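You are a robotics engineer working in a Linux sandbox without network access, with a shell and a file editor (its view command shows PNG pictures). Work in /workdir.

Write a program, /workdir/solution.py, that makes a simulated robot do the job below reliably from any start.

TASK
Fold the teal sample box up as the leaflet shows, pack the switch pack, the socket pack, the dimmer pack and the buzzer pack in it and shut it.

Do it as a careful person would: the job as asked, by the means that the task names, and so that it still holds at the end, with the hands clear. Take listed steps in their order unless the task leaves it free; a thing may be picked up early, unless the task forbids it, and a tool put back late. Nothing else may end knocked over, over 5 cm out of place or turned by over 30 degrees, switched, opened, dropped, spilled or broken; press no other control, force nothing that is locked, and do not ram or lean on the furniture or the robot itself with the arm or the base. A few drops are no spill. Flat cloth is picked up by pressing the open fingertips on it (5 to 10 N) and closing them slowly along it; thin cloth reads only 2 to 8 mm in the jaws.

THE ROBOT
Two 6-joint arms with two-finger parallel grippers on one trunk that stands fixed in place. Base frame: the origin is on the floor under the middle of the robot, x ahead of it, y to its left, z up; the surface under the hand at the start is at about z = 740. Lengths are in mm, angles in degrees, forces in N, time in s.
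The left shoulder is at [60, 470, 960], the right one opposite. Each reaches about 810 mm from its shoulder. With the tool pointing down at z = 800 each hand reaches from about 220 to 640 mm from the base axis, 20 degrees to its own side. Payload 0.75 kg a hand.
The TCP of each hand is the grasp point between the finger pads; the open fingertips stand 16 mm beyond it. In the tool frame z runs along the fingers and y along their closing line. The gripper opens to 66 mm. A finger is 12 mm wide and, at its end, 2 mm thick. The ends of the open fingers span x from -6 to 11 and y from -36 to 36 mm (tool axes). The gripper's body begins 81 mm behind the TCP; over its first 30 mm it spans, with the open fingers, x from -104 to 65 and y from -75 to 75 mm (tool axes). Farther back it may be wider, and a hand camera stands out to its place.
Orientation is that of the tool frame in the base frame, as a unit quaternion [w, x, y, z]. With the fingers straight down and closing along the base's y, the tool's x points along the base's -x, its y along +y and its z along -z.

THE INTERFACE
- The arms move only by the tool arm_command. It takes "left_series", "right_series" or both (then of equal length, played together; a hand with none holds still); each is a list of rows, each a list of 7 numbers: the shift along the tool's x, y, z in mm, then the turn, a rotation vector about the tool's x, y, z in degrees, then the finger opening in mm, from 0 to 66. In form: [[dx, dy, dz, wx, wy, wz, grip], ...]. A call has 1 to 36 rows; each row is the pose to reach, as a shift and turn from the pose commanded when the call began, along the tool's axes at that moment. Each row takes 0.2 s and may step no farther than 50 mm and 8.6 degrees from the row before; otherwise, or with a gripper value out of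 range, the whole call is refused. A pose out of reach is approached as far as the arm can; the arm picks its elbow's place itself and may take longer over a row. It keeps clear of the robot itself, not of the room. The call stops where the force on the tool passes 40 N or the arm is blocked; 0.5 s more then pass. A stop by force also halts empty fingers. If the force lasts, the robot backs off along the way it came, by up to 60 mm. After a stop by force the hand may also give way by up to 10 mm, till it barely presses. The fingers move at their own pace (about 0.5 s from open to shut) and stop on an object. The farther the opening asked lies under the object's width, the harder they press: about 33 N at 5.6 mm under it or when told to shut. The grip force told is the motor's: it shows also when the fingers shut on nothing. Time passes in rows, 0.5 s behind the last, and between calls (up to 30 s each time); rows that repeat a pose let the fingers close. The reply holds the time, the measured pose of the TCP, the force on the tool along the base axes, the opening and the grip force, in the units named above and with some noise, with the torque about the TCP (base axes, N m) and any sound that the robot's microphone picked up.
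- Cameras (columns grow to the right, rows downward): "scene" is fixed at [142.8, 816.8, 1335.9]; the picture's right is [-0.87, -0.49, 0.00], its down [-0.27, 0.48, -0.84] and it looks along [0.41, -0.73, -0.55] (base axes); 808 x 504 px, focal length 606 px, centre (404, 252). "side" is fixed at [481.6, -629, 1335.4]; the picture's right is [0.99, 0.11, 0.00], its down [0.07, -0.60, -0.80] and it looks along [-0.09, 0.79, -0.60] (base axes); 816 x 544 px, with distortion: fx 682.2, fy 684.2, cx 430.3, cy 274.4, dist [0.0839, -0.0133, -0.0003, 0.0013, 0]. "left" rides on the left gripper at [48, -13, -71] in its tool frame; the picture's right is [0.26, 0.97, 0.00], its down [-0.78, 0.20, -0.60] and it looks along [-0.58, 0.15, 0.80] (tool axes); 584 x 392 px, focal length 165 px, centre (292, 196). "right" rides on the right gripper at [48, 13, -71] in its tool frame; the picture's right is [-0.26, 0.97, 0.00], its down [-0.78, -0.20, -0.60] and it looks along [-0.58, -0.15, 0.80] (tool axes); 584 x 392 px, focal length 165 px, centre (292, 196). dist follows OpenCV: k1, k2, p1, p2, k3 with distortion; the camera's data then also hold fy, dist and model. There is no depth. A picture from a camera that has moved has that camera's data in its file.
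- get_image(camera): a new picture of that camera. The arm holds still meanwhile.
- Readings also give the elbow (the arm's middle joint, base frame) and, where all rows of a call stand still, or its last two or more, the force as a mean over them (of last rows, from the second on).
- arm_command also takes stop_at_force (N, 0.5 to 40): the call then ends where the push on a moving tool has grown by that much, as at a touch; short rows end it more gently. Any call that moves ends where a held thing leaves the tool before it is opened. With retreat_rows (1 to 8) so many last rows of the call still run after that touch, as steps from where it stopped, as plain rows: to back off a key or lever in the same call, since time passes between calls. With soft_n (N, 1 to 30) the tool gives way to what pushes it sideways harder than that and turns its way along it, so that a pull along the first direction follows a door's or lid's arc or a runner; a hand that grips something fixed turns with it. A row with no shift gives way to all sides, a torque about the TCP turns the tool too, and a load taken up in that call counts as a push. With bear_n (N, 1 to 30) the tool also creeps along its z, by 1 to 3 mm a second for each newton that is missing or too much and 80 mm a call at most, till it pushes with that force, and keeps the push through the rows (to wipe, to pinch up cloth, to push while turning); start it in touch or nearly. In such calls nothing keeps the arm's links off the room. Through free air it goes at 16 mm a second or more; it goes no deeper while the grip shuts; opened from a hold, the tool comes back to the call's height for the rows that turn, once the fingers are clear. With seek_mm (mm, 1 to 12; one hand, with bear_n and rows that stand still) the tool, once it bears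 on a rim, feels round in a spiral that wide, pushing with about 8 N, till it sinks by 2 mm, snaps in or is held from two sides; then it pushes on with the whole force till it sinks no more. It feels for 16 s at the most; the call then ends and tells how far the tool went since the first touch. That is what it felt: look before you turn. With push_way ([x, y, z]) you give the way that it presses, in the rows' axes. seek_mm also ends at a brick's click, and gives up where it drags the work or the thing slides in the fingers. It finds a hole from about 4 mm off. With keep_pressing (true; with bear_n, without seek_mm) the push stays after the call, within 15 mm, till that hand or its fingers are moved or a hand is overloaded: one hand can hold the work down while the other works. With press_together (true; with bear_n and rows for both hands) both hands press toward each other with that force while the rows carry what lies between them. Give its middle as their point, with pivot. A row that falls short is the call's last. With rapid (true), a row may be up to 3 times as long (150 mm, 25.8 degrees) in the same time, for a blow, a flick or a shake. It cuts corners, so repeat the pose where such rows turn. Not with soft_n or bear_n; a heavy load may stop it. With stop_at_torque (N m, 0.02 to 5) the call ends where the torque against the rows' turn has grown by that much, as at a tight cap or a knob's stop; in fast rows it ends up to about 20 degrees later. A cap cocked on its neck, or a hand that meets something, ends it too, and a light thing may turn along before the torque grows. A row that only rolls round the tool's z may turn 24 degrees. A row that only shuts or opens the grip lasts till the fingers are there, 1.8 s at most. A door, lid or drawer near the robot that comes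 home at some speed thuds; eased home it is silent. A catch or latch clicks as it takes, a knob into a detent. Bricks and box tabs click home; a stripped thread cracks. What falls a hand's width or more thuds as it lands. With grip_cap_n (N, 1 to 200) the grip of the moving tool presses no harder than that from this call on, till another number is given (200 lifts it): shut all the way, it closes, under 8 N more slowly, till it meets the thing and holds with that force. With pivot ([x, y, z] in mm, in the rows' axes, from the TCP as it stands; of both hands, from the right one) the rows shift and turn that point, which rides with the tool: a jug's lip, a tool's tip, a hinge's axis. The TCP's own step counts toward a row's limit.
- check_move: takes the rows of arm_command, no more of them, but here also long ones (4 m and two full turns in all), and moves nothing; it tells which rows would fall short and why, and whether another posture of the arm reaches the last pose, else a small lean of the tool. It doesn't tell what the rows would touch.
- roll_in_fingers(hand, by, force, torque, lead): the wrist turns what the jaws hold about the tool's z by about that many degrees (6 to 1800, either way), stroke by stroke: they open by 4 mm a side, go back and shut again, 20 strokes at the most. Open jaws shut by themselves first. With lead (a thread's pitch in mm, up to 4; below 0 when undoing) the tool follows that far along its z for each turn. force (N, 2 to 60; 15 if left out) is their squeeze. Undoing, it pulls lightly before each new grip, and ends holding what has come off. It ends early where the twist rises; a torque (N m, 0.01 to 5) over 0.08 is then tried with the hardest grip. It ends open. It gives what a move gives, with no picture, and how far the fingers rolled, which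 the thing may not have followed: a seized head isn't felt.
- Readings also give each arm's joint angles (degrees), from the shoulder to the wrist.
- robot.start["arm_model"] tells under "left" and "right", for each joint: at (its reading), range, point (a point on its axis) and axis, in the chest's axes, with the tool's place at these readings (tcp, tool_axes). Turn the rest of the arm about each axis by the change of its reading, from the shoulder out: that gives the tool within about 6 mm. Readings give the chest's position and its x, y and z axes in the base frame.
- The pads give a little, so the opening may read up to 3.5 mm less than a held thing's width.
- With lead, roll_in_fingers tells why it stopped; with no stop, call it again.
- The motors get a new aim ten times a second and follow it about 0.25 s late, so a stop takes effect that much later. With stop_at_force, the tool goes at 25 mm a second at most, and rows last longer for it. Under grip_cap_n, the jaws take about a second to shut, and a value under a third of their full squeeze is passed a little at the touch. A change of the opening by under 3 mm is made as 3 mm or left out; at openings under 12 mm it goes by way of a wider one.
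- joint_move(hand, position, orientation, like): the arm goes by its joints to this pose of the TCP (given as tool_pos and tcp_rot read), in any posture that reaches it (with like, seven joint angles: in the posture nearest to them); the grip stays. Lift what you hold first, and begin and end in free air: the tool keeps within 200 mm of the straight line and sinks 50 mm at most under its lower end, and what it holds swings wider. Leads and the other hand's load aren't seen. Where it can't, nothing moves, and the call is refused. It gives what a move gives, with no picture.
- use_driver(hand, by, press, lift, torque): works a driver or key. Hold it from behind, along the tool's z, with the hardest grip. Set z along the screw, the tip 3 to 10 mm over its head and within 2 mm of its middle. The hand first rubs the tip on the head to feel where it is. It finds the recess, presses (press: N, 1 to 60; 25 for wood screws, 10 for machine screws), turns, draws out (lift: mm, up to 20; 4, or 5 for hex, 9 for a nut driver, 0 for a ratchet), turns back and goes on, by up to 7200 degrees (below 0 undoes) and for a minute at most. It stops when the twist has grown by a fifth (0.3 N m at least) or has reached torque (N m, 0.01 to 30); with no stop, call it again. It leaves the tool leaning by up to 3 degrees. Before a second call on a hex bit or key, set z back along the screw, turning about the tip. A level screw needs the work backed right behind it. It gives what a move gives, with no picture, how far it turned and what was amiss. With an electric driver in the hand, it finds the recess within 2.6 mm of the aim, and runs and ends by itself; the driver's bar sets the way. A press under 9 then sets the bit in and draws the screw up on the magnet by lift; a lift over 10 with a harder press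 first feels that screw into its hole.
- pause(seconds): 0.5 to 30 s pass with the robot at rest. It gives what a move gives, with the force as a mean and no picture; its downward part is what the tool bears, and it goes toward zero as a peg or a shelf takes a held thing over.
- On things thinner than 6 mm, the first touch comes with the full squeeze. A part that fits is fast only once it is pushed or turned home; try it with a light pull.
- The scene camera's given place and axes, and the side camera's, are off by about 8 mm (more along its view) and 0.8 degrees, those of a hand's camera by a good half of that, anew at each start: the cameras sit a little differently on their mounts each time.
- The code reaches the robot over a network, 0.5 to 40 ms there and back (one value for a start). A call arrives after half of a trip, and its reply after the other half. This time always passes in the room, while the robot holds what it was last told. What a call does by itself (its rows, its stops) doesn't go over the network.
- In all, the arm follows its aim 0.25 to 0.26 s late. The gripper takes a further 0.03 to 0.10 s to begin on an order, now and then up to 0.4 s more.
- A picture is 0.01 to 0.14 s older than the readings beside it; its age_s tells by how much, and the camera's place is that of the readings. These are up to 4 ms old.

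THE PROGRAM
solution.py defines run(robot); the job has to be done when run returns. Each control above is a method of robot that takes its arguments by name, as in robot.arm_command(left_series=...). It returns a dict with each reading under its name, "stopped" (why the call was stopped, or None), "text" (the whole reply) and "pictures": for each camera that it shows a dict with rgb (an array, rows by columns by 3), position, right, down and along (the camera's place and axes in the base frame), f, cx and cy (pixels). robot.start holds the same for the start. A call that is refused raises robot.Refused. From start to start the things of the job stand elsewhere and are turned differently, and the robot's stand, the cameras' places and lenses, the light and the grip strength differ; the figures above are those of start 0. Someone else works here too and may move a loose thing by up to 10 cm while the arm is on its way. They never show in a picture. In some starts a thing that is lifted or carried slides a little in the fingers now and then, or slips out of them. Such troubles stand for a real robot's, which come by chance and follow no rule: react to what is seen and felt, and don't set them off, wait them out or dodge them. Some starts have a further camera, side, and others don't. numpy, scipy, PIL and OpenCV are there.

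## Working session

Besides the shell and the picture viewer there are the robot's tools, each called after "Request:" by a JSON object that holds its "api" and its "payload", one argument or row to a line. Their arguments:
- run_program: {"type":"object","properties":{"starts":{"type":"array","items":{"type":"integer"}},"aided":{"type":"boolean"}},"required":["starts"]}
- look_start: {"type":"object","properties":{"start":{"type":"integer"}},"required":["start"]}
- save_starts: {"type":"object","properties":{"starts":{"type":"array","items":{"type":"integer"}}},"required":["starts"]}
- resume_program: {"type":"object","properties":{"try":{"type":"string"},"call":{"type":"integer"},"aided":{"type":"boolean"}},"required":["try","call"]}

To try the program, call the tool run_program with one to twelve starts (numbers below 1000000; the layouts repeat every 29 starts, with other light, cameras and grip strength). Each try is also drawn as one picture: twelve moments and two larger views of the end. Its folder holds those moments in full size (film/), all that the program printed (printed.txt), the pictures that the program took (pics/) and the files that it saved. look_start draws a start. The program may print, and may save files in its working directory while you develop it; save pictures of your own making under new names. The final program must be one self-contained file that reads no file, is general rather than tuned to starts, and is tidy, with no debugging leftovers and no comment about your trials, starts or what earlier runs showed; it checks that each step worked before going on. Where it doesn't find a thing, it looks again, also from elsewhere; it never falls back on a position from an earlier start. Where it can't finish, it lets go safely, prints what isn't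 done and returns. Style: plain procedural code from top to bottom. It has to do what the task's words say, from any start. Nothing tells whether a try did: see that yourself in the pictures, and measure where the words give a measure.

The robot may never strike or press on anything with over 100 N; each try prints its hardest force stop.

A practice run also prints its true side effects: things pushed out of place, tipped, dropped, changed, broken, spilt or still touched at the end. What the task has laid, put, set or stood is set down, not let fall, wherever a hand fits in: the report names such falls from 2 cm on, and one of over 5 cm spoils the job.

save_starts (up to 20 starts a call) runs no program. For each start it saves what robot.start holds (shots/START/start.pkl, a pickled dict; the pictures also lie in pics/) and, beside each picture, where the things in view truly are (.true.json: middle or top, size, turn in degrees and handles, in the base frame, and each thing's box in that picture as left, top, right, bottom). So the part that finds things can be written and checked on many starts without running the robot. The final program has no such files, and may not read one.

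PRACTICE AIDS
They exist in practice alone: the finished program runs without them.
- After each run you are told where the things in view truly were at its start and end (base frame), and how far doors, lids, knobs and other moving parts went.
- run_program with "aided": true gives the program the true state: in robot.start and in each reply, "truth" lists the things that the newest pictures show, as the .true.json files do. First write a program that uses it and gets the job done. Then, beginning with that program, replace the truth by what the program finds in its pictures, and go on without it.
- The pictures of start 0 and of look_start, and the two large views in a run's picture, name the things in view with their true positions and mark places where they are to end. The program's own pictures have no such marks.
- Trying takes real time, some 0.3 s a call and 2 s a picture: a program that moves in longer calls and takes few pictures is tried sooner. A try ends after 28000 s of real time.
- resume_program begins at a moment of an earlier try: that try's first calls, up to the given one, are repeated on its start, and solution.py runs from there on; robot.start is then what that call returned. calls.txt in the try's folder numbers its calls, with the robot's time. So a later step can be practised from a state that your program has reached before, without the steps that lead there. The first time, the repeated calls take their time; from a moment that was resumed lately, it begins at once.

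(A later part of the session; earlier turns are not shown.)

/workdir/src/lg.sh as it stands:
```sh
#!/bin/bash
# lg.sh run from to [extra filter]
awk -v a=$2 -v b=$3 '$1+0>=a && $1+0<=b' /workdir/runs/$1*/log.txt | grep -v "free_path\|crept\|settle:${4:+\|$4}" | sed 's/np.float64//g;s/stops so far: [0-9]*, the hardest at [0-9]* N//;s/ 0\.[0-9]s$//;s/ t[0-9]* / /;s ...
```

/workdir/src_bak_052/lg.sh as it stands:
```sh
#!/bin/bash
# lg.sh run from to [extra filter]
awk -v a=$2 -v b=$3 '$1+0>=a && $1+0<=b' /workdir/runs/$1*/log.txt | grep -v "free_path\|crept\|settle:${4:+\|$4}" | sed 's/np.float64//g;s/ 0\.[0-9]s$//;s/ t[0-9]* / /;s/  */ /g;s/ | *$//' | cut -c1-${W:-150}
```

```bash
cd /workdir/src; W=135 bash lg.sh 055_start16 281 460 'travel\|plan_for\|pinch\|slide_box\|let_up\|lever\|track\|carry' | tail -110
```

```text
281 STEP 6 roll the front wall over
330 better_spot ([], [array([350., 140., 30.])]) 3.3s
342 hold_down:1628 l +[22 -1 10] -[22 -1 10] e2.6 w0.0 F10
344 hold_down:1631 l +[23 4 5] -[23 4 5] e3.9 w0.0 F22 | 349 143 y29 z1 t0 
347 lift_front:1750 r +[-12 -123 43] -[1 -169 7] e2.7 w59.8 F13
351 lift_front:1752 r +[-12 -85 41] -[2 -130 5] e1.7 w59.8 F17
352 lift_front:1753 r +[-12 -83 42] -[2 -129 5] e2.2 w60.5 F15 | IW=67 
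353 lift_front:1754 r +[-10 -75 65] -[3 -121 28] e3.4 w60.5 F11 | FW=23 WT=5 IW=71 
354 lift_front:1755 r +[-4 -33 93] -[10 -79 57] e18.5 w59.8 F18 | LS=80 LF=109 RF=103 FW=60 WT=11 IW=102 
355 lift_front:1756 r +[-12 -86 127] -[1 -132 91] e1.6 w59.8 F7 | LS=79 LF=86 RF=90 FW=25 WT=3 IW=58 
357 roll_over:1761 r +[0 -140 62] -[9 -170 36] e0.6 w40.7 F16
358 roll_over:1763 r +[7 -49 70] -[16 -79 45] e9.9 w41.0 F19 | FW=79 WT=5 IW=77 
359 bear:335 r +[5 -46 56] -[11 -77 36] e5.9 w37.8 F5 | LS=81 LF=91 FW=83 WT=8 IW=96 
361 bear:335 r +[4 -44 55] -[9 -75 42] e7.3 w33.5 F17 | RF=91 FW=84 IW=98 
362 bear:335 r +[4 -44 55] -[8 -75 42] e6.8 w33.5 F10 | LS=82 LF=92 
363 bear:335 r +[2 -44 54] -[7 -75 41] e5.8 w33.8 F10 | RF=92 
364 bear:335 r +[1 -43 54] -[6 -73 41] e5.0 w33.5 F14 | RS=82 LF=94 FW=86 
365 bear:335 r +[-1 -41 51] -[4 -72 38] e2.8 w33.5 F10 | LS=84 RS=84 LF=95 RF=95 FW=88 IW=102 
366 bear:335 r +[-4 -44 42] -[-2 -70 37] e5.2 w26.6 F12 | LF=90 RF=90 FW=90 WT=12 IW=116 
367 bear:335 r +[-2 -45 37] -[-2 -69 37] e5.3 w24.8 F29 | RS=85 WT=20 IW=117 
368 squeeze_shut:1775 r +[-1 -54 37] -[-1 -69 37] e4.5 w15.1 F10 | LS=86 RS=86 WT=31 IW=125 
369 squeeze_shut:1778 r +[3 -47 51] -[3 -71 51] e9.9 w23.8 F10 | 350 143 y30 z2 t0 LS=82 RS=82 FW=89 WT=16 IW=101 
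370 squeeze_shut:1775 r +[7 -61 60] -[7 -61 60] e19.6 w0.0 F17 | 348 150 y30 z2 t0 LS=80 RS=81 LF=85 RF=89 FW=70 IW=89 
371 roll_front:1826 r +[10 -59 72] -[10 -59 72] e12.7 w0.0 F6 | LS=79 FW=61 WT=13 IW=77 
372 roll_front:1827 r +[8 -32 147] -[8 -88 146] e12.0 w55.4 F8 | FW=51 WT=12 IW=70 
374 hold_down:1631 l +[20 -2 5] -[20 -2 5] e4.9 w0.0 F18 | 348 150 y30 z1 t0 
377 roll_over:1761 r +[1 -138 67] -[11 -168 42] e6.4 w40.3 F16
381 roll_over:1763 r +[2 -46 67] -[12 -76 42] e4.1 w40.7 F21 | LF=87 FW=81 IW=73 
382 bear:335 r +[2 -42 55] -[8 -74 35] e2.8 w38.5 F6 | 347 151 y30 z1 t0 LS=81 LF=93 FW=86 WT=15 IW=89 
384 bear:335 r +[-2 -43 48] -[2 -73 35] e3.0 w33.8 F5 | LS=83 RS=83 LF=89 FW=87 WT=17 IW=102 
386 bear:335 r +[1 -47 52] -[3 -73 46] e10.8 w26.6 F23 | 347 150 y30 z1 t0 FW=86 IW=99 
387 bear:335 r +[1 -45 46] -[3 -71 41] e5.4 w26.3 F21 | FW=88 WT=19 IW=106 
388 bear:335 r +[1 -45 43] -[3 -71 38] e3.2 w26.3 F18 | IW=110 
390 bear:335 r +[2 -47 38] -[2 -69 37] e4.8 w22.7 F7 | LS=85 RS=85 FW=90 WT=25 IW=116 
391 squeeze_shut:1775 r +[1 -57 38] -[1 -69 37] e3.6 w11.5 F7 | 347 149 y30 z2 t0 LS=87 RS=87 WT=40 IW=125 
392 squeeze_shut:1778 r +[4 -48 56] -[4 -71 55] e14.3 w23.0 F7 | 347 150 y30 z2 t0 LS=81 RS=82 FW=87 WT=19 IW=89 
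393 squeeze_shut:1775 r +[6 -62 60] -[6 -62 60] e19.2 w0.0 F10 | 344 156 y31 z2 t0 LS=80 LF=88 FW=83 WT=21 IW=79 
394 roll_front:1826 r +[9 -62 72] -[9 -62 72] e12.7 w0.0 F5 | LF=86 FW=56 WT=17 IW=75 
395 roll_front:1827 r +[9 -34 150] -[9 -90 148] e14.2 w55.8 F8 | FW=51 IW=72 
397 hold_down:1631 l +[21 -1 5] -[21 -1 5] e3.2 w0.0 F19 | 344 157 y31 z1 t0 
400 roll_over:1761 r +[1 -140 68] -[11 -170 42] e6.7 w40.7 F16
403 roll_over:1763 r +[0 -46 65] -[9 -76 40] e2.8 w41.0 F21 | 344 158 y31 z1 t0 FW=79 IW=74 
404 bear:335 r +[0 -42 55] -[6 -74 34] e2.7 w38.9 F7 | LS=82 LF=93 RF=95 FW=84 WT=19 IW=87 
405 bear:335 r +[-1 -44 49] -[3 -73 36] e1.1 w31.7 F17 | LS=85 RS=85 LF=89 RF=89 WT=20 IW=100 
407 bear:335 r +[-1 -44 42] -[0 -70 37] e3.1 w26.6 F14 | LS=87 RS=87 FW=86 WT=25 IW=108 
408 bear:335 r +[3 -48 45] -[3 -72 45] e10.8 w24.5 F22 | 344 157 y31 z1 t0 
409 bear:335 r +[3 -49 44] -[3 -73 43] e9.1 w24.5 F18 | FW=88 IW=112 
410 bear:335 r +[3 -49 41] -[3 -74 40] e6.2 w24.5 F11 | FW=89 WT=27 IW=116 
411 bear:335 r +[-0 -49 33] -[-0 -74 32] e2.5 w24.5 F20 | LF=90 RF=90 FW=90 WT=30 IW=124 
412 squeeze_shut:1775 r +[-1 -61 31] -[-1 -70 31] e4.0 w8.3 F16 | 345 155 y31 z2 t0 WT=54 
414 seat_tabs:1788 r +[-2 -62 31] -[-2 -70 31] e4.5 w8.3 F25 | 345 155 y31 z3 t1 WT=59 IW=120 
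422 seat_tabs:1794 l +[60 -63 62] -[60 -63 62] e0.7 w0.0 F17 | 338 153 y30 z2 t0 
423 seat_tabs:1798 l +[59 -53 41] -[59 -53 41] e17.2 w0.0 F5
424 seat_tabs:1798 l +[58 -53 39] -[58 -53 39] e19.3 w0.0 F14 | 338 153 y31 z1 t0 
425 seat_tabs:1798 l +[59 -53 39] -[59 -53 39] e19.3 w0.0 F21
426 seat_tabs:1799 l +[58 -57 57] -[58 -57 57] e8.9 w0.0 F8 | 338 153 y31 z2 t0 
427 seat_tabs:1794 l +[60 -59 63] -[60 -59 63] e0.7 w0.0 F8
428 seat_tabs:1798 l +[59 -54 42] -[59 -54 42] e14.9 w0.0 F6
429 seat_tabs:1798 l +[58 -53 39] -[58 -53 39] e17.6 w0.0 F13 | 338 153 y31 z1 t0 
430 seat_tabs:1798 l +[59 -53 39] -[59 -53 39] e17.7 w0.0 F25
431 seat_tabs:1799 l +[59 -58 61] -[59 -58 61] e3.0 w0.0 F11 | 338 153 y31 z2 t0 
432 seat_tabs:1794 l +[59 -66 63] -[59 -66 63] e1.4 w0.0 F15
436 seat_tabs:1798 l +[57 -57 41] -[57 -57 41] e17.6 w0.0 F5
437 seat_tabs:1798 l +[57 -56 39] -[57 -56 39] e19.7 w0.0 F15 | 338 152 y31 z1 t0 
438 seat_tabs:1798 l +[57 -56 39] -[57 -56 39] e19.9 w0.0 F25
439 seat_tabs:1799 l +[56 -60 58] -[56 -60 58] e8.1 w0.0 F9 | 338 152 y31 z2 t0 
440 seat_tabs:1794 l +[61 -60 65] -[61 -60 65] e3.9 w0.0 F16
442 seat_tabs:1798 l +[59 -49 40] -[59 -49 40] e17.1 w0.0 F4
443 seat_tabs:1798 l +[59 -49 40] -[59 -49 40] e17.9 w0.0 F16 | 339 152 y31 z1 t0 
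444 seat_tabs:1798 l +[59 -49 40] -[59 -49 40] e17.9 w0.0 F26 | 338 152 y31 z1 t0 
445 seat_tabs:1799 l +[58 -51 57] -[58 -51 57] e8.3 w0.0 F8 | 338 152 y31 z2 t0 
446 seat_tabs:1794 l +[62 -64 64] -[62 -64 64] e3.0 w0.0 F16
450 seat_tabs:1798 l +[59 -54 41] -[59 -54 41] e16.7 w0.0 F5
451 seat_tabs:1798 l +[59 -53 40] -[59 -53 40] e18.4 w0.0 F15 | 339 152 y31 z1 t0 
451 Traceback (most recent call last):
```

View /workdir/runs/055_start16/film.png

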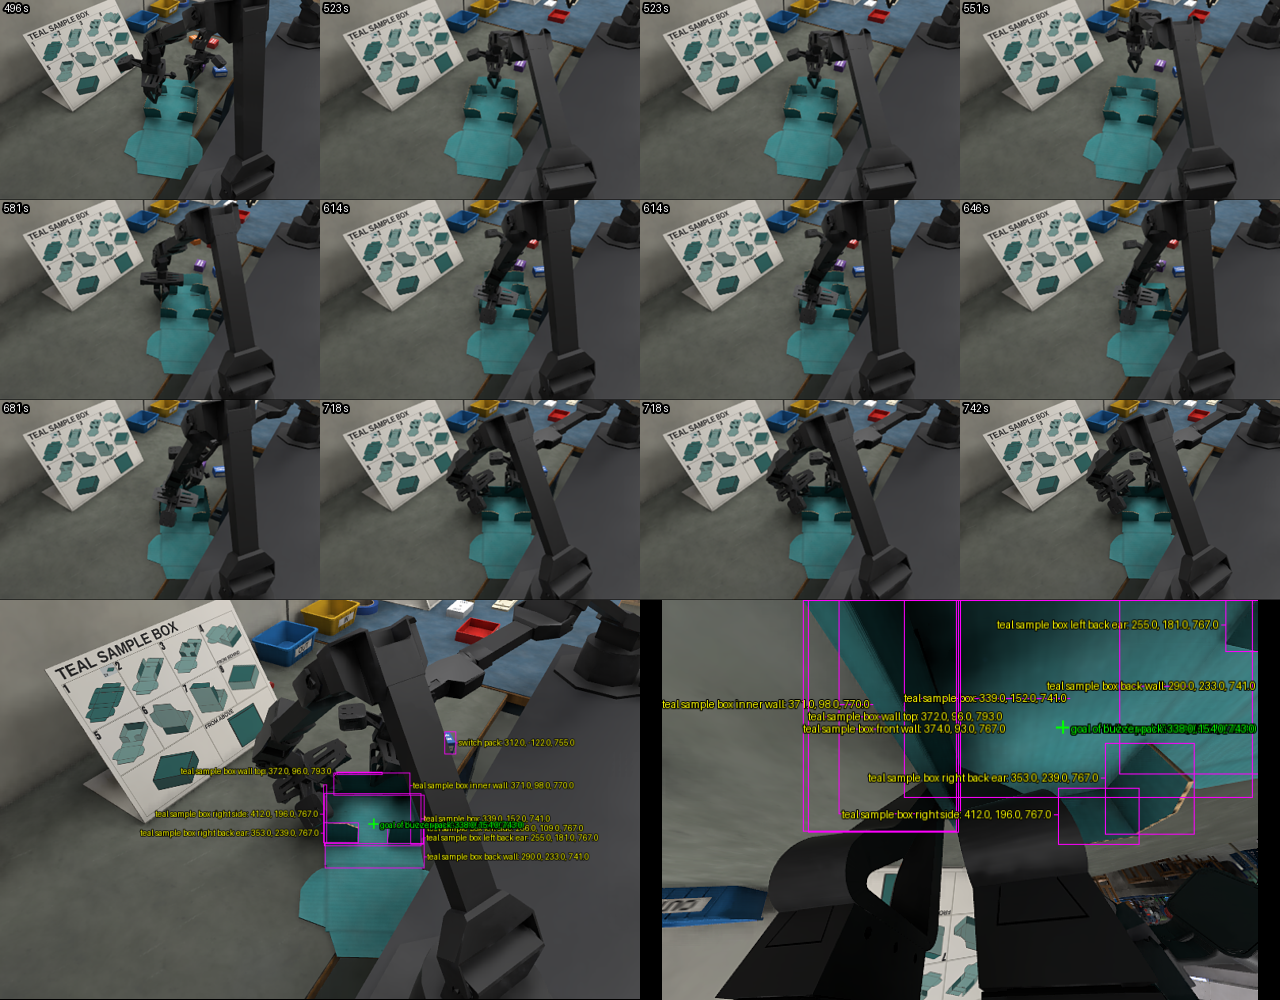

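```bash
cd /workdir/src; cat lg.sh; cat z_dev.py; W=200 bash lg.sh 055_start16 414 424 'zzzz'; grep -n "seat" e_plan.py
```

```text
#!/bin/bash
# lg.sh run from to [extra filter]
awk -v a=$2 -v b=$3 '$1+0>=a && $1+0<=b' /workdir/runs/$1*/log.txt | grep -v "free_path\|crept\|settle:${4:+\|$4}" | sed 's/np.float64//g;s/stops so far: [0-9]*, the hardest at [0-9]* N//;s/ 0\.[0-9]s$//;s/ t[0-9]* / /;s/  */ /g;s/ | *$//' | cut -c1-${W:-150}


# ======== dev hooks
import sys,pickle,time,traceback
D=dict(n=0,last={},t0=time.process_time(),obs=[])
SHORT={'left side':'LS','right side':'RS','left front ear':'LF','right front ear':'RF','left back ear':'LB','right back ear':'RB','front wall':'FW','wall top':'WT','inner wall':'IW','back wall':'BW','lid':'LID','left wing':'LW','right wing':'RW','flap':'FL'}
LOG=open('log.txt','w',buffering=1)
def f0(v): return ' '.join(f'{x:.0f}' for x in v)
def f1(v): return ' '.join(f'{x:.1f}' for x in v)
def tangles():
    T={t['name'].replace('teal sample box','').strip().replace('lid wing','wing').replace('lid flap','flap'):t for t in (D.get('truth') or [])}
    return T,{n:T[n]['now'] for n in SHORT if n in T and 'now' in T[n]}
def tline():
    T,A=tangles();out=[]
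    if '' in T:
        b=T[''];k=f"{f0(b['centre'][:2])} y{b['yaw']:.0f} z{b['centre'][2]-740:.0f} t{b['tilt']}"
        if k!=D['last'].get('b'): D['last']['b']=k;out.append(k)
    for n,a in A.items():
        if abs(a-D['last'].get(n,0))>=1: D['last'][n]=a;out.append(f'{SHORT[n]}={a:.0f}')
    for n in PACK_COLOURS:
        if n in T:
            k=f"{f0(T[n]['centre'])} y{T[n]['yaw']:.0f} t{T[n]['tilt']}"
            if k!=D['last'].get(n): D['last'][n]=k;out.append(n[:3]+':'+k)
    return ' '.join(out)
def log(*a): print(f"{D['n']} t{S.get('reply',{}).get('time_s',0):.0f}",*a,file=LOG)
class Proxy:
    def __init__(s,r): s.r=r;s.start=r.start;s.Refused=r.Refused;D['truth']=r.start.get('truth')
    def __getattr__(s,k):
        def f(**a):
            D['c']=D.get('c',0)+1
            if D['c']>CALLS: raise KeyError('call limit')
            r=getattr(s.r,k)(**a);D['n']+=1;D['truth']=r.get('truth') or D.get('truth');return r
        return f
_go=go
def go(hand,poses,*a,**k):
    ok=_go(hand,poses,*a,**k);fr=sys._getframe(1);r=S['reply'];m=measured(hand)
    log(f"{fr.f_code.co_name}:{fr.f_lineno}",hand[0],'+['+f0(unplaced(tip_of(m,1),S['box']))+'] -['+f0(unplaced(tip_of(m,-1),S['box']))+']',f"e{norm(tip_of(m)-tip_of(wanted(hand))):.1f} w{m[2]:.1f} F{norm(np.array(r[hand+'_ft_force'])):.0f} |",tline(),*[l[:90] for l in r['text'].split('\n') if l and not re.match(r'(left|right)_|time_s|chest|stop|force stops|.*joints allow',l)],'' if ok else 'STOP '+str(r['stopped'])[:80])
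    return ok
_track=track_box
def track_box(view,spot,unsure):
    f=_track(view,spot,unsure);A=tangles()[1]
    D['obs'].append(dict(n=D['n'],view={k:view[k] for k in('camera','rgb','dist','at','f','centre','axes','clear')},spot=spot,unsure=unsure,angles=dict(S['angles']),true=A,tb=tangles()[0].get('')))
    log(' track',view['camera'],f and f"d[{f1(f['spot']-S['box'])}] at {f1(f['spot'])} n{f['count']} s{f['share']:.2f} "+' '.join(f"{SHORT[n]}={f['angles'][n]:.0f}/{A.get(n,-1):.0f}"+(f"~{f['spread'][(9+NAMES.index(n),)*2]**.5:.1f}" if n in unsure else '') for n in SHORT if n in unsure or abs(f['angles'][n]-A.get(n,f['angles'][n]))>4))
    return f
_look=look
def look(c):
    p=c in HANDS and measured(c)[0];v=_look(c)
    if c in HANDS and norm(measured(c)[0]-p)>.5: log(' crept',f1(measured(c)[0]-p))
    return v
def logged(name,show=lambda r:r):
    fn=globals()[name]
    def w(*a,**k):
        t=time.process_time();r=fn(*a,**k);log(' '+name,*[x for x in a if isinstance(x,str)],show(r),f'{time.process_time()-t:.1f}s');return r
    globals()[name]=w
np.set_printoptions(precision=1,suppress=True,linewidth=200)
logged('plan_for');logged('better_spot',lambda r:r and (r[0],[l[-1] for l in r[1]]));logged('best_carry');logged('free_path',lambda r:(len(r[0]),round(r[1],1)))
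logged('arm_errors',lambda r:(round(r.cost),np.abs(r.fun).max().round(1),r.x[24:],r.x[:6],r.x[12:18]));logged('fit_blank',lambda f:f and (int(f['count']),round(f['share'],2)));logged('survey',lambda r:(S['packs'],S['leaflet'],S['edge']))
def mark(i): pickle.dump((D['n'],{k:v for k,v in S.items() if k not in('robot','rooms','reply')}|{'reply':{k:v for k,v in S['reply'].items() if k!='pictures'},'rooms':{}}),open(f'state_{i}.pkl','wb'))
def marking(name):
    fn=globals()[name]
    def w(*a,**k):
        D[name]=D.get(name,0)+1;mark(name+str(D[name]));return fn(*a,**k)
    globals()[name]=w
for _n in ('lift_front','roll_over','squeeze_shut','seat_tabs','bring_lid_down'): marking(_n)
def marked(i,text,action):
    def w(*a):
        if i: mark(i)
        log('STEP',i,text);action(*a)
        print(f"{i}:{D['n']}/{S['reply'].get('time_s',0):.0f}s",end=' ')
    return w
STEPS=[(t,marked(i,t,f),a) for i,(t,f,a) in enumerate(STEPS)]
_run=run
def run(robot):
    global STEPS
    STEPS=STEPS[FIRST:LAST+1]
    if STATE:
        D['n'],s=min((pickle.loads(bytes.fromhex(x)) for x in STATE),key=lambda x:sum(norm(np.subtract(x[1]['reply'][h+'_tool_pos'],robot.start[h+'_tool_pos'])) for h in HANDS));S.update(s)
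    if 'experiment' in globals(): STEPS=[('experiment',experiment,())]
    try: _run(Proxy(robot))
    except Exception as e: log(traceback.format_exc());print('CRASH',repr(e)[:100],[(f.name,f.lineno) for f in traceback.extract_tb(e.__traceback__)[-3:]])
    print(f"cpu {time.process_time()-D['t0']:.0f}",' '.join(f'{SHORT[n]}={a:.0f}' for n,a in tangles()[1].items()))
    for o in D['obs']: o['view']['rgb']=cv2.imencode('.png',o['view']['rgb'])[1];o['view']['clear']=cv2.imencode('.png',o['view']['clear'])[1]
    pickle.dump(D['obs'],open('obs.pkl','wb'))
414 seat_tabs:1788 r +[-2 -62 31] -[-2 -70 31] e4.5 w8.3 F25 | 345 155 y31 z3 t1 WT=59 IW=120 
416 travel:1285 l +[61 -63 94] -[61 -63 94] e1.7 w0.0 F16 | 344 154 y31 z2 t0 LS=88 RS=88 WT=60 IW=119 
417 track left None
417 track left None
419 travel:1285 l +[28 61 152] -[-36 48 152] e2.4 w65.9 F14 | 327 159 y34 z3 t1 
420 track left d[-16.6 5.3 2.9] at 327.3 157.0 33.5 n102 s0.77 
422 seat_tabs:1794 l +[60 -63 62] -[60 -63 62] e0.7 w0.0 F17 | 338 153 y30 z2 t0 
423 seat_tabs:1798 l +[59 -53 41] -[59 -53 41] e17.2 w0.0 F5
424 seat_tabs:1798 l +[58 -53 39] -[58 -53 39] e19.3 w0.0 F14 | 338 153 y31 z1 t0 
87:    elif step == "seat":
91:            seat_pose(way, 0), seat_pose(way, 40)], lambda way: abs(way[2]) / 8 + way[3] / 4)
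138:            elif step == "roll" and not best_way("seat", spot, packs, least, (hand, working[0][i])):
```

```bash
cd /workdir/src; cat e_plan.py
```

```text
# ---------------------------------------------------------------- choosing hands, grips and places

ROOMY, ENOUGH = 9, 3  # the room wanted when a place is chosen, and that needed to go ahead
SIDES = ["left side", "right side"]
EARS = ["left front ear", "right front ear", "left back ear", "right back ear"]
FRONT = ["front wall", "wall top", "inner wall"]
ROLLED = {**dict(zip(FRONT, (90, 84, 96))), **dict.fromkeys(SIDES, 88), **dict.fromkeys(EARS[:2], 90)}
LID_PARTS = ["left wing", "right wing", "flap"]
BOX_SPOTS = grid(range(320, 501, 15), range(40, 301, 20), range(-30, 61, 15))
REST = {hand: (np.array([300.0, 340 * SIDE[hand], 990]), DOWN, 66) for hand in HANDS}
PACK_SPOTS = grid(range(270, 571, 25), range(-330, 421, 25), range(0, 360, 30))
BOX_GRIPS = list(itertools.product((0, 180), (0, 10, -10, 18, -18)))
STRADDLES = list(itertools.product((1, -1), (0, 22, -22, 44, -44), (0, 10, -10, 20, -20)))
TABLE_GRIPS = list(itertools.product((0, 90, 180, 270), (0, 15, -15, 30, -30, 42, -42)))


def leaflet_distance(points):
    """The distance from the leaflet, whose face leans back."""
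    if S["leaflet"] is None:
        return np.full(points.shape[:-1], 999.0)
    width, length, lean = LEAFLET
    own = unplaced(points, S["leaflet"]) @ rot(1, lean)
    return np.max([-own[..., 0], own[..., 0] - 200, np.abs(own[..., 1]) - width / 2, own[..., 2] - length], 0)


def pack_distance(points, spot):
    return cuboid_distance(unplaced(points, spot), PACK * EZ / 2, PACK / 2)


def room(hand, p, R, opening, packs):
    """How much room a hand has at poses, toward its joints' limits, the trunk, the table, the leaflet and packs."""
    q, stretch, _ = inverse(hand, p, R)
    balls = arm_balls(hand, p, R, opening)
    gap = np.hypot(np.maximum(balls[..., 0] - CHEST[0], 0), np.maximum(balls[..., 2] - CHEST[1], 0))
    gap = np.minimum(gap, leaflet_distance(balls))
    gap[..., 8:] = np.minimum(gap[..., 8:], balls[..., 8:, 2] - TABLE + 8)
    for name in packs:
        gap = np.minimum(gap, pack_distance(balls, S["packs"][name]) + ENOUGH)
    joints = 2 * np.minimum(q - JOINT_LOW, JOINT_HIGH - q).min(-1)
    return np.min([(gap - RADII).min(-1), 603 - stretch, stretch - 230, joints, 2 * q[..., 4] - 6], 0), q


def stroke_room(hand, poses, spot, packs):
    """The least room along each of many strokes, given in the frame of a thing at spot or else of the base."""
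    space, q = room(hand, *(poses if spot is None else placed_pose(poses, spot)), packs)
    return np.where((np.abs(np.diff(q, axis=-2)) > 170).any((-1, -2)), -99, space.min(-1))


def strokes(ways, poses_of, cost_of=lambda way: 0):
    ways = list(ways)
    return ways, stacked(stacked(poses_of(way)) for way in ways), np.array([cost_of(way) for way in ways], float)


def presses(points, azimuths, leans, *cuboids):
    """The ways to hold the box down at one of these points, clear of its sides and of cuboids (middle, half size)."""
    ways = []
    for way in itertools.product(points, azimuths, leans, (0, 90, 180, 270)):
        balls = hand_balls(*press_pose(way))
        balls[:, 0] = np.abs(balls[:, 0])
        if all((cuboid_distance(balls, *cuboid) - RADII[:len(balls)]).min() > 3
               for cuboid in (([88, 0, 26], [6, 127, 26]), *cuboids)):
            ways.append(way)
    return strokes(ways, lambda way: [press_pose(way), press_pose(way, 60)], lambda way: way[2] / 10)


@functools.cache
def choices(step):
    """For a step: the working hand's strokes, the helping hand's, and the gaps between the two hands."""
    rolls, helping, together = (1, -1), None, slice(None)
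    if step in LENGTH:
        first, deep = 63 - LENGTH[step], LENGTH[step] + 4 if step != "inner wall" else 30
        along = (0, 25, -25, 45, -45) if step in SIDES else (0, 30, -30) if step == "flap" else (0,)
        working = strokes(itertools.product(rolls, along), lambda way: [
            lever_pose(step, way, inset, height, tilt, opening) for inset, height, tilt, opening in (
                (first, 75, 0, 66), (first, 4, -2, 66), (first, 4, 20, 62), (first, 4, 41, 56),
                (deep, 4, 30, 35))], lambda way: abs(way[1]) / 10)
    elif step in EARS:
        working = strokes(itertools.product(rolls, (0, 12, 22)), lambda way: [ear_pose(step, way, 0, 36, 60)] + [
            ear_pose(step, way, angle) for angle in range(0, 171, 34)], lambda way: way[1] / 3)
        helping = presses([(x, y, CARD) for x in (-55, 0, 55) for y in (-158, 0, 160)], range(0, 360, 30), (20, 38))
    elif step == "roll":
        working = strokes(STRADDLES, lambda way: [lift_pose(way, *point) for point in LIFT[::4]] + [
            roll_pose(way, *row) for row in STAND_UP[1::3] + ROLL_DOWN[1::2]],
            lambda way: abs(way[2]) / 3 + abs(way[1]) / 15)
        helping = presses([(x, y, CARD) for x in (-25, 0, 25) for y in (5, 15, 28)], range(30, 151, 15), (17, 25, 33),
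                          ([55, 67, 28], [31, 2, 28]), ([0, -45, 50], [82, 28, 35]))
    elif step == "seat":
        working = strokes(STRADDLES, lambda way: [front_pose(way, -65.5, 28, 0, 10)])
        helping = strokes([(roll, x * s, sway * s, lean) for roll, x, sway, lean, s in itertools.product(
            rolls, (25, 60), (0, 14, 28, 40), (0, 12, 24), (1, -1))], lambda way: [
            seat_pose(way, 0), seat_pose(way, 40)], lambda way: abs(way[2]) / 8 + way[3] / 4)
    elif step in ("tip up", "tip down"):
        working = strokes(itertools.product(rolls, (0, 30, -30), (0, 15, -15)), lambda way: [
            tip_up_pose(way, 0, 34, 60), tip_up_pose(way, 40, 34, 60)] + [
            tip_up_pose(way, angle) for angle in range(0, 97 if step == "tip up" else 49, 16)],
            lambda way: abs(way[2]) / 3 + abs(way[1]) / 15)
    elif step == "pack":
        working = strokes(BOX_GRIPS, lambda way: [shifted(pack_pose(way, height), [*place, 0]) for place in PACK_PLACES
                                                  for height in (70, CARD)], lambda way: abs(way[1]) / 3)
    else:
        working = strokes(itertools.product(rolls, (0, 30, -30)), lambda way: [
            lid_pose(way, 22, 0), lid_pose(way, 60, 0), lid_pose(way, 90, 0), lid_pose(way, 90, 30),
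            corner_pose(way, 37), corner_pose(way, 10), shifted(lid_pose(way, 22, 0), [0, 40, 0]),
            shifted(lid_pose(way, 22, 0), [0, 40, 95])], lambda way: abs(way[1]) / 15)
        helping = strokes(itertools.product(rolls, (-90, -105, -75, -120, -60)), lambda way: [
            guide_pose(way, -105, 80), guide_pose(way, -52, 78), guide_pose(way, -55, 58)],
            lambda way: abs(way[1] + 90) / 6)
        together = slice(0, 5)
    if helping is None:
        return working, None, None, None
    gaps = [[ball_gap(a[together], b) for b in hand_balls(*helping[1])] for a in hand_balls(*working[1])]
    return working, helping, np.array(gaps), together


def best_way(step, spot, packs, least=ENOUGH, only=None):
    """(score, room, hand, its way, the other hand's way) for a step with the box at spot, or None."""
    working, helping, gaps, together = choices(step)
    found = []
    for hand in HANDS if only is None else only[:1]:
        space = stroke_room(hand, working[1], spot, packs)[:, None]
        if only:
            space = np.where([[way == only[1]] for way in working[0]], space, -99)
        if space.max() < least:
            continue
        cost = working[2][:, None]
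        if helping:
            space = np.minimum(np.minimum(space, gaps + 6), stroke_room(OTHER[hand], helping[1], spot, packs))
            cost = cost + helping[2] - 5 * np.array([S["holding"] == (OTHER[hand], way) for way in helping[0]])
        score = np.where(space >= least, np.minimum(space, 20) - cost, -np.inf)
        for _ in range(14):
            i, j = np.unravel_index(score.argmax(), score.shape)
            if score[i, j] == -np.inf:
                break
            arms = helping and [arm_balls(h, *placed_pose([x[k] for x in poses], spot))
                                for h, poses, k in ((hand, working[1], i), (OTHER[hand], helping[1], j))]
            if helping and ball_gap(arms[0][together], arms[1]) + 6 < least:
                score[i, j] = -np.inf
            elif step == "roll" and not best_way("seat", spot, packs, least, (hand, working[0][i])):
                score[i] = -np.inf
            else:
                found.append((score[i, j], space[i, j], hand, working[0][i], helping[0][j] if helping else None))
                break
    return max(found, key=lambda f: f[0], default=None)


def between(a, b):
    count = int(max(norm((b - a)[:2]) / 20, abs(b[2] - a[2]) / 6)) + 1
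    return np.linspace(a, b, count + 1)


def box_room(spots):
    """For each spot: how well the box is borne by the table and clear of trunk and leaflet, and of each pack."""
    points = card_points(S["angles"])
    card, upright = placed_at_each(points, spots), points[:, 2] > 12
    floor = placed_at_each(grid((-70, 70), (-60, 60), [0]), spots)
    space = np.min([unplaced(floor, S["edge"])[..., 0].min(1), leaflet_distance(card).min(1) - 8,
                    (card[..., 0] - np.where(upright, CHEST[0] + 10, 110)).min(1)], 0)
    return space, {name: pack_distance(card, spot).min(1) for name, spot in S["packs"].items()}


def wall_grip(spots):
    """The best (hand, way) to slide the box along these spots by a wall, or None."""
    walls = ["front wall"] if S["angles"]["front wall"] > 80 else [name for name in SIDES if S["angles"][name] > 65]
    found = []
    for hand, way in itertools.product(HANDS, itertools.product(walls, (0, 25, -25), (1, -1), (0, 20, -20))):
        above, pinch = wall_pose(way, 36, 60), wall_pose(way)
        poses = [placed_pose(above, spots[0]), *(placed_pose(pinch, s) for s in spots), placed_pose(above, spots[-1])]
        space = stroke_room(hand, stacked(poses), None, ())
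        if space >= ENOUGH:
            found.append((min(space, 20) - abs(way[1]) / 10 - abs(way[3]) / 4, hand, way))
    return max(found)[1:] if found else None


def route_to(goal):
    """(packs in the way, legs) for sliding the box to the goal, each leg a list of spots; None if there is no way."""
    here = np.array(S["box"], float)
    least = min(box_room(here[None])[0][0], 0) - 3
    turns = sorted({wrap(goal[2] - here[2]), wrap(goal[2] - here[2]) - 360 * np.sign(wrap(goal[2] - here[2]))}, key=abs)
    found = []
    for turn in turns[:1 + (abs(turns[0]) > 120)]:
        end = np.r_[goal[:2], here[2] + turn]
        for via in [None, *grid((0, -60, 60), (0, 80, -80), (0, -turn / 2, turn / 2))[1:]]:
            stops = [here, end] if via is None else [here, (here + end) / 2 + via, end]
            legs = [between(a, b) for a, b in zip(stops, stops[1:])]
            space, gaps = box_room(np.concatenate(legs)[1:])
            if space.min() > least:
                struck = [name for name, gap in gaps.items() if gap.min() < 10]
                found.append((len(struck) + 0.4 * len(legs), struck, legs))
                if not struck:
                    break
    for _, struck, legs in sorted(found, key=lambda f: f[0])[:6]:
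        if all(wall_grip(leg) for leg in legs):
            return struck, legs
    return None


def roomy_steps(steps, spot, least=ROOMY):
    """How many of the steps in a row have this much room with the box at spot, and their mean score."""
    rooms = []
    for step in steps:
        key = (step, least, *np.round(spot))
        if key not in S["rooms"]:
            way = best_way(step, spot, (), least)
            S["rooms"][key] = way and way[0]
        under = {"left wing": [-60, 197, 0], "right wing": [60, 197, 0], "flap": [0, 235, 0], "left side": [-80, 0, 0],
                 "inner wall": [0, -120, 0], "tip up": [0, 200, 0]}.get(step, [0, 0, 0])
        if S["rooms"][key] is None or unplaced(placed(under, spot), S["edge"])[0] < 8:
            break
        rooms.append(S["rooms"][key])
    return len(rooms), np.mean(rooms or [0])


def better_spot(steps):
    """The packs to move aside and the legs that take the box to a good place for the next steps, or None."""
    space, gaps = box_room(BOX_SPOTS)
    crowd = sum(np.clip((30 - gap) / 20, 0, 1) for gap in gaps.values())
    cost = 7 * crowd + norm((BOX_SPOTS - S["box"])[:, :2]) / 60 + np.abs(wrap(BOX_SPOTS[:, 2] - S["box"][2])) / 30
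    ranked = []
    for spot, price in sorted(zip(BOX_SPOTS[space > 0], cost[space > 0]), key=lambda pair: pair[1]):
        if len(ranked) > 5 and 4 * len(steps) + 20 - price < ranked[5][0]:
            break
        count, score = roomy_steps(steps, spot)
        if count:
            ranked = sorted(ranked + [(4 * count + 8 * (count == len(steps)) + 0.6 * score - price, spot)],
                            key=lambda pair: -pair[0])
    for _, spot in ranked[:12]:
        route = route_to(spot)
        if route:
            return route
    return None


def stroke_balls(step, hand, way, helper):
    """Where the hands go in a step."""
    parts = zip((hand, OTHER[hand]), choices(step)[:2], (way, helper))
    return np.concatenate([hand_balls(*placed_pose([x[options[0].index(chosen)] for x in options[1]], S["box"]))
                           for _, options, chosen in parts if chosen])


def card_now():
    return placed(card_points(S["angles"]), S["box"])


def grip_scores(hand, grips, spots, name, by_card=False):
    """For each spot of a pack and each grip: how good it is for this hand; below zero where it has no room."""
    p, R, opening = stacked(pack_pose(grip) for grip in grips)
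    p, R = placed_at_each(p, spots), rot(2, spots[:, 2])[:, None] @ R
    opening, others = np.broadcast_to(opening, p.shape[:2]), [other for other in S["packs"] if other != name]
    space = np.minimum(*(room(hand, p + height * EZ, R, opening, others)[0] for height in (0, 70)))
    if by_card:
        balls = hand_balls(p, R, opening)
        gaps = gaps_between(balls.reshape(-1, 3), card_now()).min(1).reshape(balls.shape[:-1])
        space = np.minimum(space, (gaps - RADII[:gaps.shape[-1]]).min(-1) + ENOUGH)
    return np.where(space >= 0, 10 + np.minimum(space, 15) - np.abs(np.array(grips)[:, 1]) / 5, -99)


def best_carry(name, goals, grips, price=0):
    """The best (hand, grip, goal) to take a pack to one of these spots, or None."""
    found = []
    for hand in HANDS:
        here = grip_scores(hand, grips, S["packs"][name][None], name, by_card=True)[0]
        usable = [grip for grip, score in zip(grips, here) if score > 0]
        if usable and len(goals):
            there = grip_scores(hand, usable, goals, name)
            rolls = [inverse(hand, placed_at_each(p, spots), rot(2, spots[:, 2])[:, None] @ R)[0][..., 5]
                     for p, R, _ in [stacked(map(pack_pose, usable))] for spots in (goals, S["packs"][name][None])]
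            score = here[here > 0] + there - np.abs(rolls[0] - rolls[1]) / 40 - np.reshape(price, (-1, 1))
            i, j = np.unravel_index(np.where(there > 0, score, -np.inf).argmax(), score.shape)
            if there[i, j] > 0:
                found.append((score[i, j], hand, usable[j], goals[i]))
    return max(found, key=lambda f: f[0])[1:] if found else None


def free_spots(name, avoided=np.zeros((0, 3))):
    """The spots on the table where a pack can be put down, clear of all things and of these points."""
    middles = PACK_SPOTS[::12] * [1, 1, 0] + (TABLE + 15) * EZ
    across, along, _ = unplaced(middles, S["edge"]).T
    free = (across > 45) & (along > S["table's span"][0]) & (along < S["table's span"][1])
    free &= (gaps_between(middles, np.r_[card_now(), avoided]).min(1) > 62) & (leaflet_distance(middles) > 70)
    for other, spot in S["packs"].items():
        free &= (other == name) | (norm(middles[:, :2] - spot[:2]) > 88)
    return PACK_SPOTS[np.repeat(free, 12)]


def path_room(hand, q, opening):
    """The least gap to all things and to the other arm at each of these postures."""
    p, R = forward(hand, q)
    opening, cargo = np.full(len(q), opening), S[hand]["cargo"]
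    balls = np.concatenate([arm_balls(hand, p, R, opening), p[:, None] + cargo @ np.swapaxes(R, 1, 2)], 1)
    points, other = balls.reshape(-1, 3), arm_balls(OTHER[hand], *wanted(OTHER[hand]))
    gap = np.min([gaps_between(points, card_now()).min(1) - 3, (gaps_between(points, other) - RADII).min(1) + 4,
                  points[:, 2] - TABLE, *(pack_distance(points, spot) for spot in S["packs"].values())], 0)
    gap = gap.reshape(balls.shape[:2]) - np.r_[RADII, np.full(len(cargo), 3)]
    return np.minimum(gap.min(1), room(hand, p, R, opening, ())[0])


def free_path(hand, goal):
    """The poses of a way by the joints to the goal, and by how much it keeps clear; it may be tight at its ends."""
    start, found = wanted(hand), []
    for rise, vias in itertools.product((0, 35, 75, 130), ([], [REST[hand]])):
        stops = [start, shifted(start, rise * EZ), *vias, shifted(goal, rise * EZ), goal]
        q = inverse(hand, *stacked(stops)[:2])[0].clip(JOINT_LOW, JOINT_HIGH)
        counts = np.ceil((np.abs(np.diff(q, axis=0)) / [4, 4, 4, 7, 7, 7]).max(1)).astype(int)
        q = np.concatenate([q[:1]] + [np.linspace(a, b, n + 1)[1:] for a, b, n in zip(q, q[1:], counts)])
        fine = np.concatenate([np.linspace(q[:-1], q[1:], 4)[:3].swapaxes(0, 1).reshape(-1, 6), q[-1:]])
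        space, p = path_room(hand, fine, max(start[2], goal[2])), forward(hand, fine)[0]
        needed = np.minimum(10, np.minimum(*(space[k] - 2 + 0.1 * norm(p - p[k]) for k in (0, -1))))
        margin = min((space - needed).min(), 0)
        found.append((margin - len(q) / 50, margin, [(*forward(hand, x), goal[2]) for x in q[1:]] or [goal]))
        if margin == 0 and not vias:
            break
    return max(found, key=lambda f: f[0])[:0:-1]
```

```bash
cd /workdir/src; cat rv.py; cat ../dev/wt.py | head -50; sed -n '/^def travel/,/^def calibrate/p' f_find.py
```

```text
# rv.py run [n...] : re-run the tracking on logged pictures; draws to tmp/a.png when calls are given
import sys,glob,pickle,time
exec(''.join(open(f).read() for f in sorted(glob.glob('/workdir/src/[a-e]_*.py'))))
np.set_printoptions(precision=1,suppress=True,linewidth=170)
exec([l for l in open('/workdir/src/z_dev.py') if l.startswith('SHORT')][0])
def unpack(o):
    v=dict(o['view']);v['rgb']=cv2.imdecode(v['rgb'],-1);v['clear']=cv2.imdecode(v['clear'],-1)
    src=open('/workdir/src/d_see.py').read();a=src.index('    red, green, blue = cv2.split');b=src.index('    view["clear"] = cv2.erode')
    exec('if 1:\n'+src[a:b],globals(),dict(view=v,picture=v));return v
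def draw(view,spot,angles):
    im=np.ascontiguousarray((255*(view['rgb']/255.)**.75).astype(np.uint8));im[view['clear']==0]//=2
    P,f,a,l=box_edges(view,spot,angles);t=rot(2,spot[2]);px,n,o,fo=find_edges(view,placed(bent(folded(angles),P,f),spot),a@t.T,l@t.T,3)
    for p,k,oo in zip(px,fo,o): cv2.circle(im,p.round().astype(int).tolist(),1,(255,255,0) if k and abs(oo)<1.2 else (255,0,0),-1)
    return im
if __name__=='__main__':
  O=pickle.load(open(glob.glob('/workdir/runs/'+sys.argv[1]+'*/obs.pkl')[0],'rb'));want=list(map(int,sys.argv[2:]));done=set();ims=[]
  for o in O:
    if o['n'] in done or (want and o['n'] not in want): continue
    done.add(o['n']);v=unpack(o);S['angles']=o['angles'];t=time.time();f=track_box(v,o['spot'],o['unsure']);A=o['true']
    print(o['n'],f and f"{f['spot']} n{f['count']} s{f['share']:.2f} "+' '.join(f"{SHORT[n]}={f['angles'][n]:.0f}/{A.get(n,-1):.0f}" for n in SHORT if n in o['unsure'] or abs(f['angles'][n]-A.get(n,f['angles'][n]))>4),f and [SHORT[n] for n in f['lost']],f'{time.time()-t:.1f}s')
    if want: im=draw(f['view'],f['spot'],f['angles']) if f else draw(v,o['spot'],o['angles']);cv2.putText(im,str(o['n']),(4,16),0,.5,(255,255,0),1);ims.append(im[:330])
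  if ims:
    if len(ims)%2 and len(ims)>1: ims.append(ims[0]*0)
    cv2.imwrite('/workdir/tmp/a.png',(np.vstack([np.hstack(ims[i:i+2]) for i in range(0,len(ims),2)]))[...,::-1])
import sys,pickle,glob
for f in sorted(glob.glob('/workdir/src/[a-h]_*.py')): exec(open(f).read())
def views(run):
    for o in pickle.load(open(f'/workdir/runs/{run}/obs.pkl','rb')):
        v=dict(o['view']);v['rgb']=cv2.imdecode(v['rgb'],1);v['clear']=cv2.imdecode(v['clear'],0)
        red, green, blue = cv2.split(cv2.GaussianBlur(v["rgb"].astype(np.float32), (0, 0), 0.7))
        v["chroma"] = (green + blue) / 2 - red - 1.5 * np.maximum(np.abs(blue - 1.03 * green) - 0.12 * green - 3, 0)
        v["teal"] = v["chroma"] / ((green + blue) / 2 + 8);v["light"] = cv2.max(cv2.max(red, green), blue)
        yield o,v
if __name__=='__main__':
  for run in ('052_start6','050_start6','050_start16','050_start22'):
    seen=set()
    for o,v in views(run):
        T=o['true'];a=o['angles']
        if T.get('wall top',0)+T.get('inner wall',0)<10 or o['n'] in seen or abs(T.get('front wall',0))>4: continue
        seen.add(o['n']);S['angles']=dict(a);f=track_box(v,o['spot'],o['unsure'])
        if not f: continue
        g=fit_box(v,f['spot'],f['angles'],doubts(8,.5,.2,{**{n:3 for n in NAMES[1:] if f['angles'][n]>4},'front wall':1,'wall top':30,'inner wall':30}),(4,3,3))
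        i=9+NAMES.index('wall top')
        print(run[4:],o['n'],v['camera'][0],'true %.0f %.0f'%(T.get('wall top',-1),T.get('inner wall',-1)),'fit %.0f %.0f sd %.0f'%(g['angles']['wall top'],g['angles']['inner wall'],g['spread'][i,i]**.5),end=' | ')
    print()
def travel(hand, goal, carrying=False):
    """Take a hand through free air to a pose of the base frame, sending the other one away if it is in the way."""
    for _ in range(3):
        path, margin = free_path(hand, goal)
        if margin < -3 and not at_rest(OTHER[hand]) and not is_holding(OTHER[hand]) and goal is not REST[hand]:
            rest(OTHER[hand])
            path, margin = free_path(hand, goal)
        if margin < -15:
            raise GiveUp(f"the {hand} hand has no free way")
        if go(hand, path, step=46, turn=8, carrying=carrying):
            return True
        if carrying:
            return False
        go(hand, [shifted(wanted(hand), 30 * EZ)])
    raise GiveUp(f"the {hand} hand is blocked")


def at_rest(hand):
    return norm(wanted(hand)[0] - REST[hand][0]) < 20


def is_holding(hand):
    return S["holding"] is not None and S["holding"][0] == hand


def let_up():
    """The hand that holds the box down comes off it."""
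    if S["holding"]:
        hand, S["holding"] = S["holding"][0], None
        pose = wanted(hand)
        go(hand, [shifted(pose, 8 * EZ), shifted(pose, 35 * EZ - 40 * pose[1][:, 2])])


def rest(hand):
    if is_holding(hand):
        let_up()
    if not at_rest(hand):
        travel(hand, REST[hand])


def lookout(hand, point, style):
    """A pose of this style from which the hand's camera sees a point of the table, as near to it as there is room."""
    height, lean, sway, roll = style
    out = unit((point - SHOULDER[hand]) * [1, 1, 0])
    across = np.cross(EZ, out) * SIDE[hand]
    R = frame(out * np.tan(np.radians(lean + 15 * (hand == "right"))) + across * np.tan(np.radians(sway)) - EZ,
              across * SIDE[hand]) @ rot(2, roll * SIDE[hand])
    for back, up in sorted(itertools.product(range(0, 201, 25), (0, 40, 80)), key=sum):
        p = point - back * out + (height + up) * EZ - R @ TIP
        q, stretch, _ = inverse(hand, p, R)
        if stretch < 590 and path_room(hand, q[None], 66)[0] > 15:
            return p, R, 66
    return None


def find_box(views, anywhere=False):
    """The spot at which the box, folded as it is, fits these pictures best."""
    evidence = [box_evidence(view, S["angles"], S["box"]) for view in views]
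    if anywhere:
        return best_spot(evidence, grid(range(240, 580, 22), range(-150, 420, 22), range(-180, 180, 12)), 22, 12)[0]
    return best_spot(evidence, S["box"] + grid(*[range(-126, 127, 18)] * 2, range(-36, 37, 9)), 18, 9)[0]


def apart(a, b):
    """How far the box's rim moves between two spots."""
    return norm(np.subtract(a, b)[:2]) + 2 * abs(wrap(a[2] - b[2]))


def note_packs(view, misfit=1.5):
    """Take over the places of those loose packs that show clearly in a picture and are not where they were."""
    for name in S["loose"]:
        found = find_pack(view, name)
        if found and found[0] < misfit and (name not in S["packs"] or norm((found[1] - S["packs"][name])[:2]) > 18):
            if norm(found[1][:2] - view["at"][:2]) < 330 or view["camera"] not in HANDS:
                S["packs"][name] = found[1]


def see_box(hand, unsure=(), guesses=({},)):
    """Look at the box, from elsewhere if need be. unsure: how far creases may be off; guesses: how they may stand."""
    unsure, known = dict(unsure), S["angles"]
    for attempt, style in enumerate(LOOKOUTS):
        view, fits = look(hand), []
        for searching in (False, True):
            for guess in guesses:
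                S["angles"] = {**known, **guess}
                fits.append(track_box(view, find_box([view]) if searching else S["box"], unsure))
            S["angles"] = known
            fit = max(filter(None, fits), key=lambda f: f["count"] * f["share"], default=None)
            if fit and fit["share"] > 0.65:
                break
        if fit:
            S["box"] = fit["spot"]
            if all(fit["spread"][(9 + NAMES.index(name),) * 2] < 3 ** 2 for name in unsure) or attempt > 1:
                S["angles"] = {name: angle * (name in unsure or abs(angle) > 3) for name, angle in fit["angles"].items()}
                note_packs(view)
                return
        elif attempt:
            S["box"] = find_box([look(camera) for camera in S["cameras"]])
        pose = lookout(hand, placed([0, 30, 0], S["box"]), (style[0] + 25, *style[1:]))
        if pose:
            travel(hand, pose)
    raise GiveUp("the box cannot be made out")


def look_for_pack(name):
    """Find a pack that is not where it was thought to be."""
    last = S["packs"].pop(name, None)
    places = [] if last is None else [("left" if last[1] > 30 else "right", last[:2])]
    for hand, place in [(camera, None) for camera in S["cameras"]] + places + [
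            ("right", (400, -130)), ("right", (520, -200)), ("left", (400, 150)), ("left", (400, 330))]:
        if place is not None:
            pose = lookout(hand, np.r_[place, TABLE], (170, 0, 0, 0))
            if pose is None:
                continue
            travel(hand, pose)
        note_packs(look(hand), 2.5)
        if name in S["packs"]:
            return
    raise GiveUp(f"the {name} cannot be found")


def fit_blank(view, spot):
    """Where a camera stands, going by the flat blank at this spot; or None."""
    fit = fit_box(view, spot, FLAT, doubts(0, 10, 3), (30, 24, 16, 10, 5, 3, 3))
    return fit if fit and fit["count"] > 60 and fit["share"] > 0.55 else None


def survey(views, spot):
    """Place the cameras of the first pictures by the blank, then find the packs, the leaflet and the table's edge."""
    fits = [fit_blank(view, spot) for view in views]
    views = [fit["view"] if fit else view for fit, view in zip(fits, views)]
    S["fixed"] = {view["camera"]: (view["axes"], view["at"]) for view in views if view["camera"] not in HANDS}
    for name in PACK_COLOURS:
        found = [(f[0] + norm(placed([0, 0, 0], f[1]) - view["at"]) / view["f"][0] + (fit is None), f[1])
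                 for view, fit in zip(views, fits) for f in [find_pack(view, name)] if f]
        if found:
            S["packs"][name] = min(found, key=lambda f: f[0])[1]
    views = [view for view, fit in zip(views, fits) if fit] or views
    S["leaflet"], S["edge"] = find_leaflet(views), find_table_edge(views)
    along = unplaced([[*thing[:2], TABLE] for thing in [spot, *S["packs"].values()]], S["edge"])[:, 1]
    S["table's span"] = along.min() - 45, along.max() + 200


def arm_errors(sightings, moved_at):
    """Fit the joints' offsets, the hand cameras' mounts and the blank's spot before and from a sighting on."""
    def misses(x):
        rows = [x[:24] / np.tile([.7, .7, .7, 2.5, 2.5, 2.5, .45, .45, .45, .4, .3, .5], 2), (x - start)[24:] / 60]
        for k, (hand, q, fit, weights) in enumerate(sightings):
            own, spot = x[:24].reshape(2, 12)[HANDS.index(hand)], x[27:] if k >= moved_at else x[24:27]
            p, R = forward(hand, q + own[:6])
            at = placed(unplaced(p + R @ (S[hand]["mount"] + own[9:]), spot), fit["spot"])
            axes = rot(2, fit["spot"][2] - spot[2]) @ R @ exp_rot(own[6:9]) @ S[hand]["view"]
            rows.append(weights @ np.r_[at - fit["view"]["at"], log_rot(axes @ fit["view"]["axes"].T)])
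        return np.concatenate(rows)

    start = np.r_[np.zeros(24), sightings[0][2]["spot"], sightings[-1][2]["spot"]]
    rough = least_squares(misses, start, max_nfev=4).x
    return least_squares(misses, rough, loss="soft_l1", f_scale=2, max_nfev=8)


def calibrate(first_views):
```

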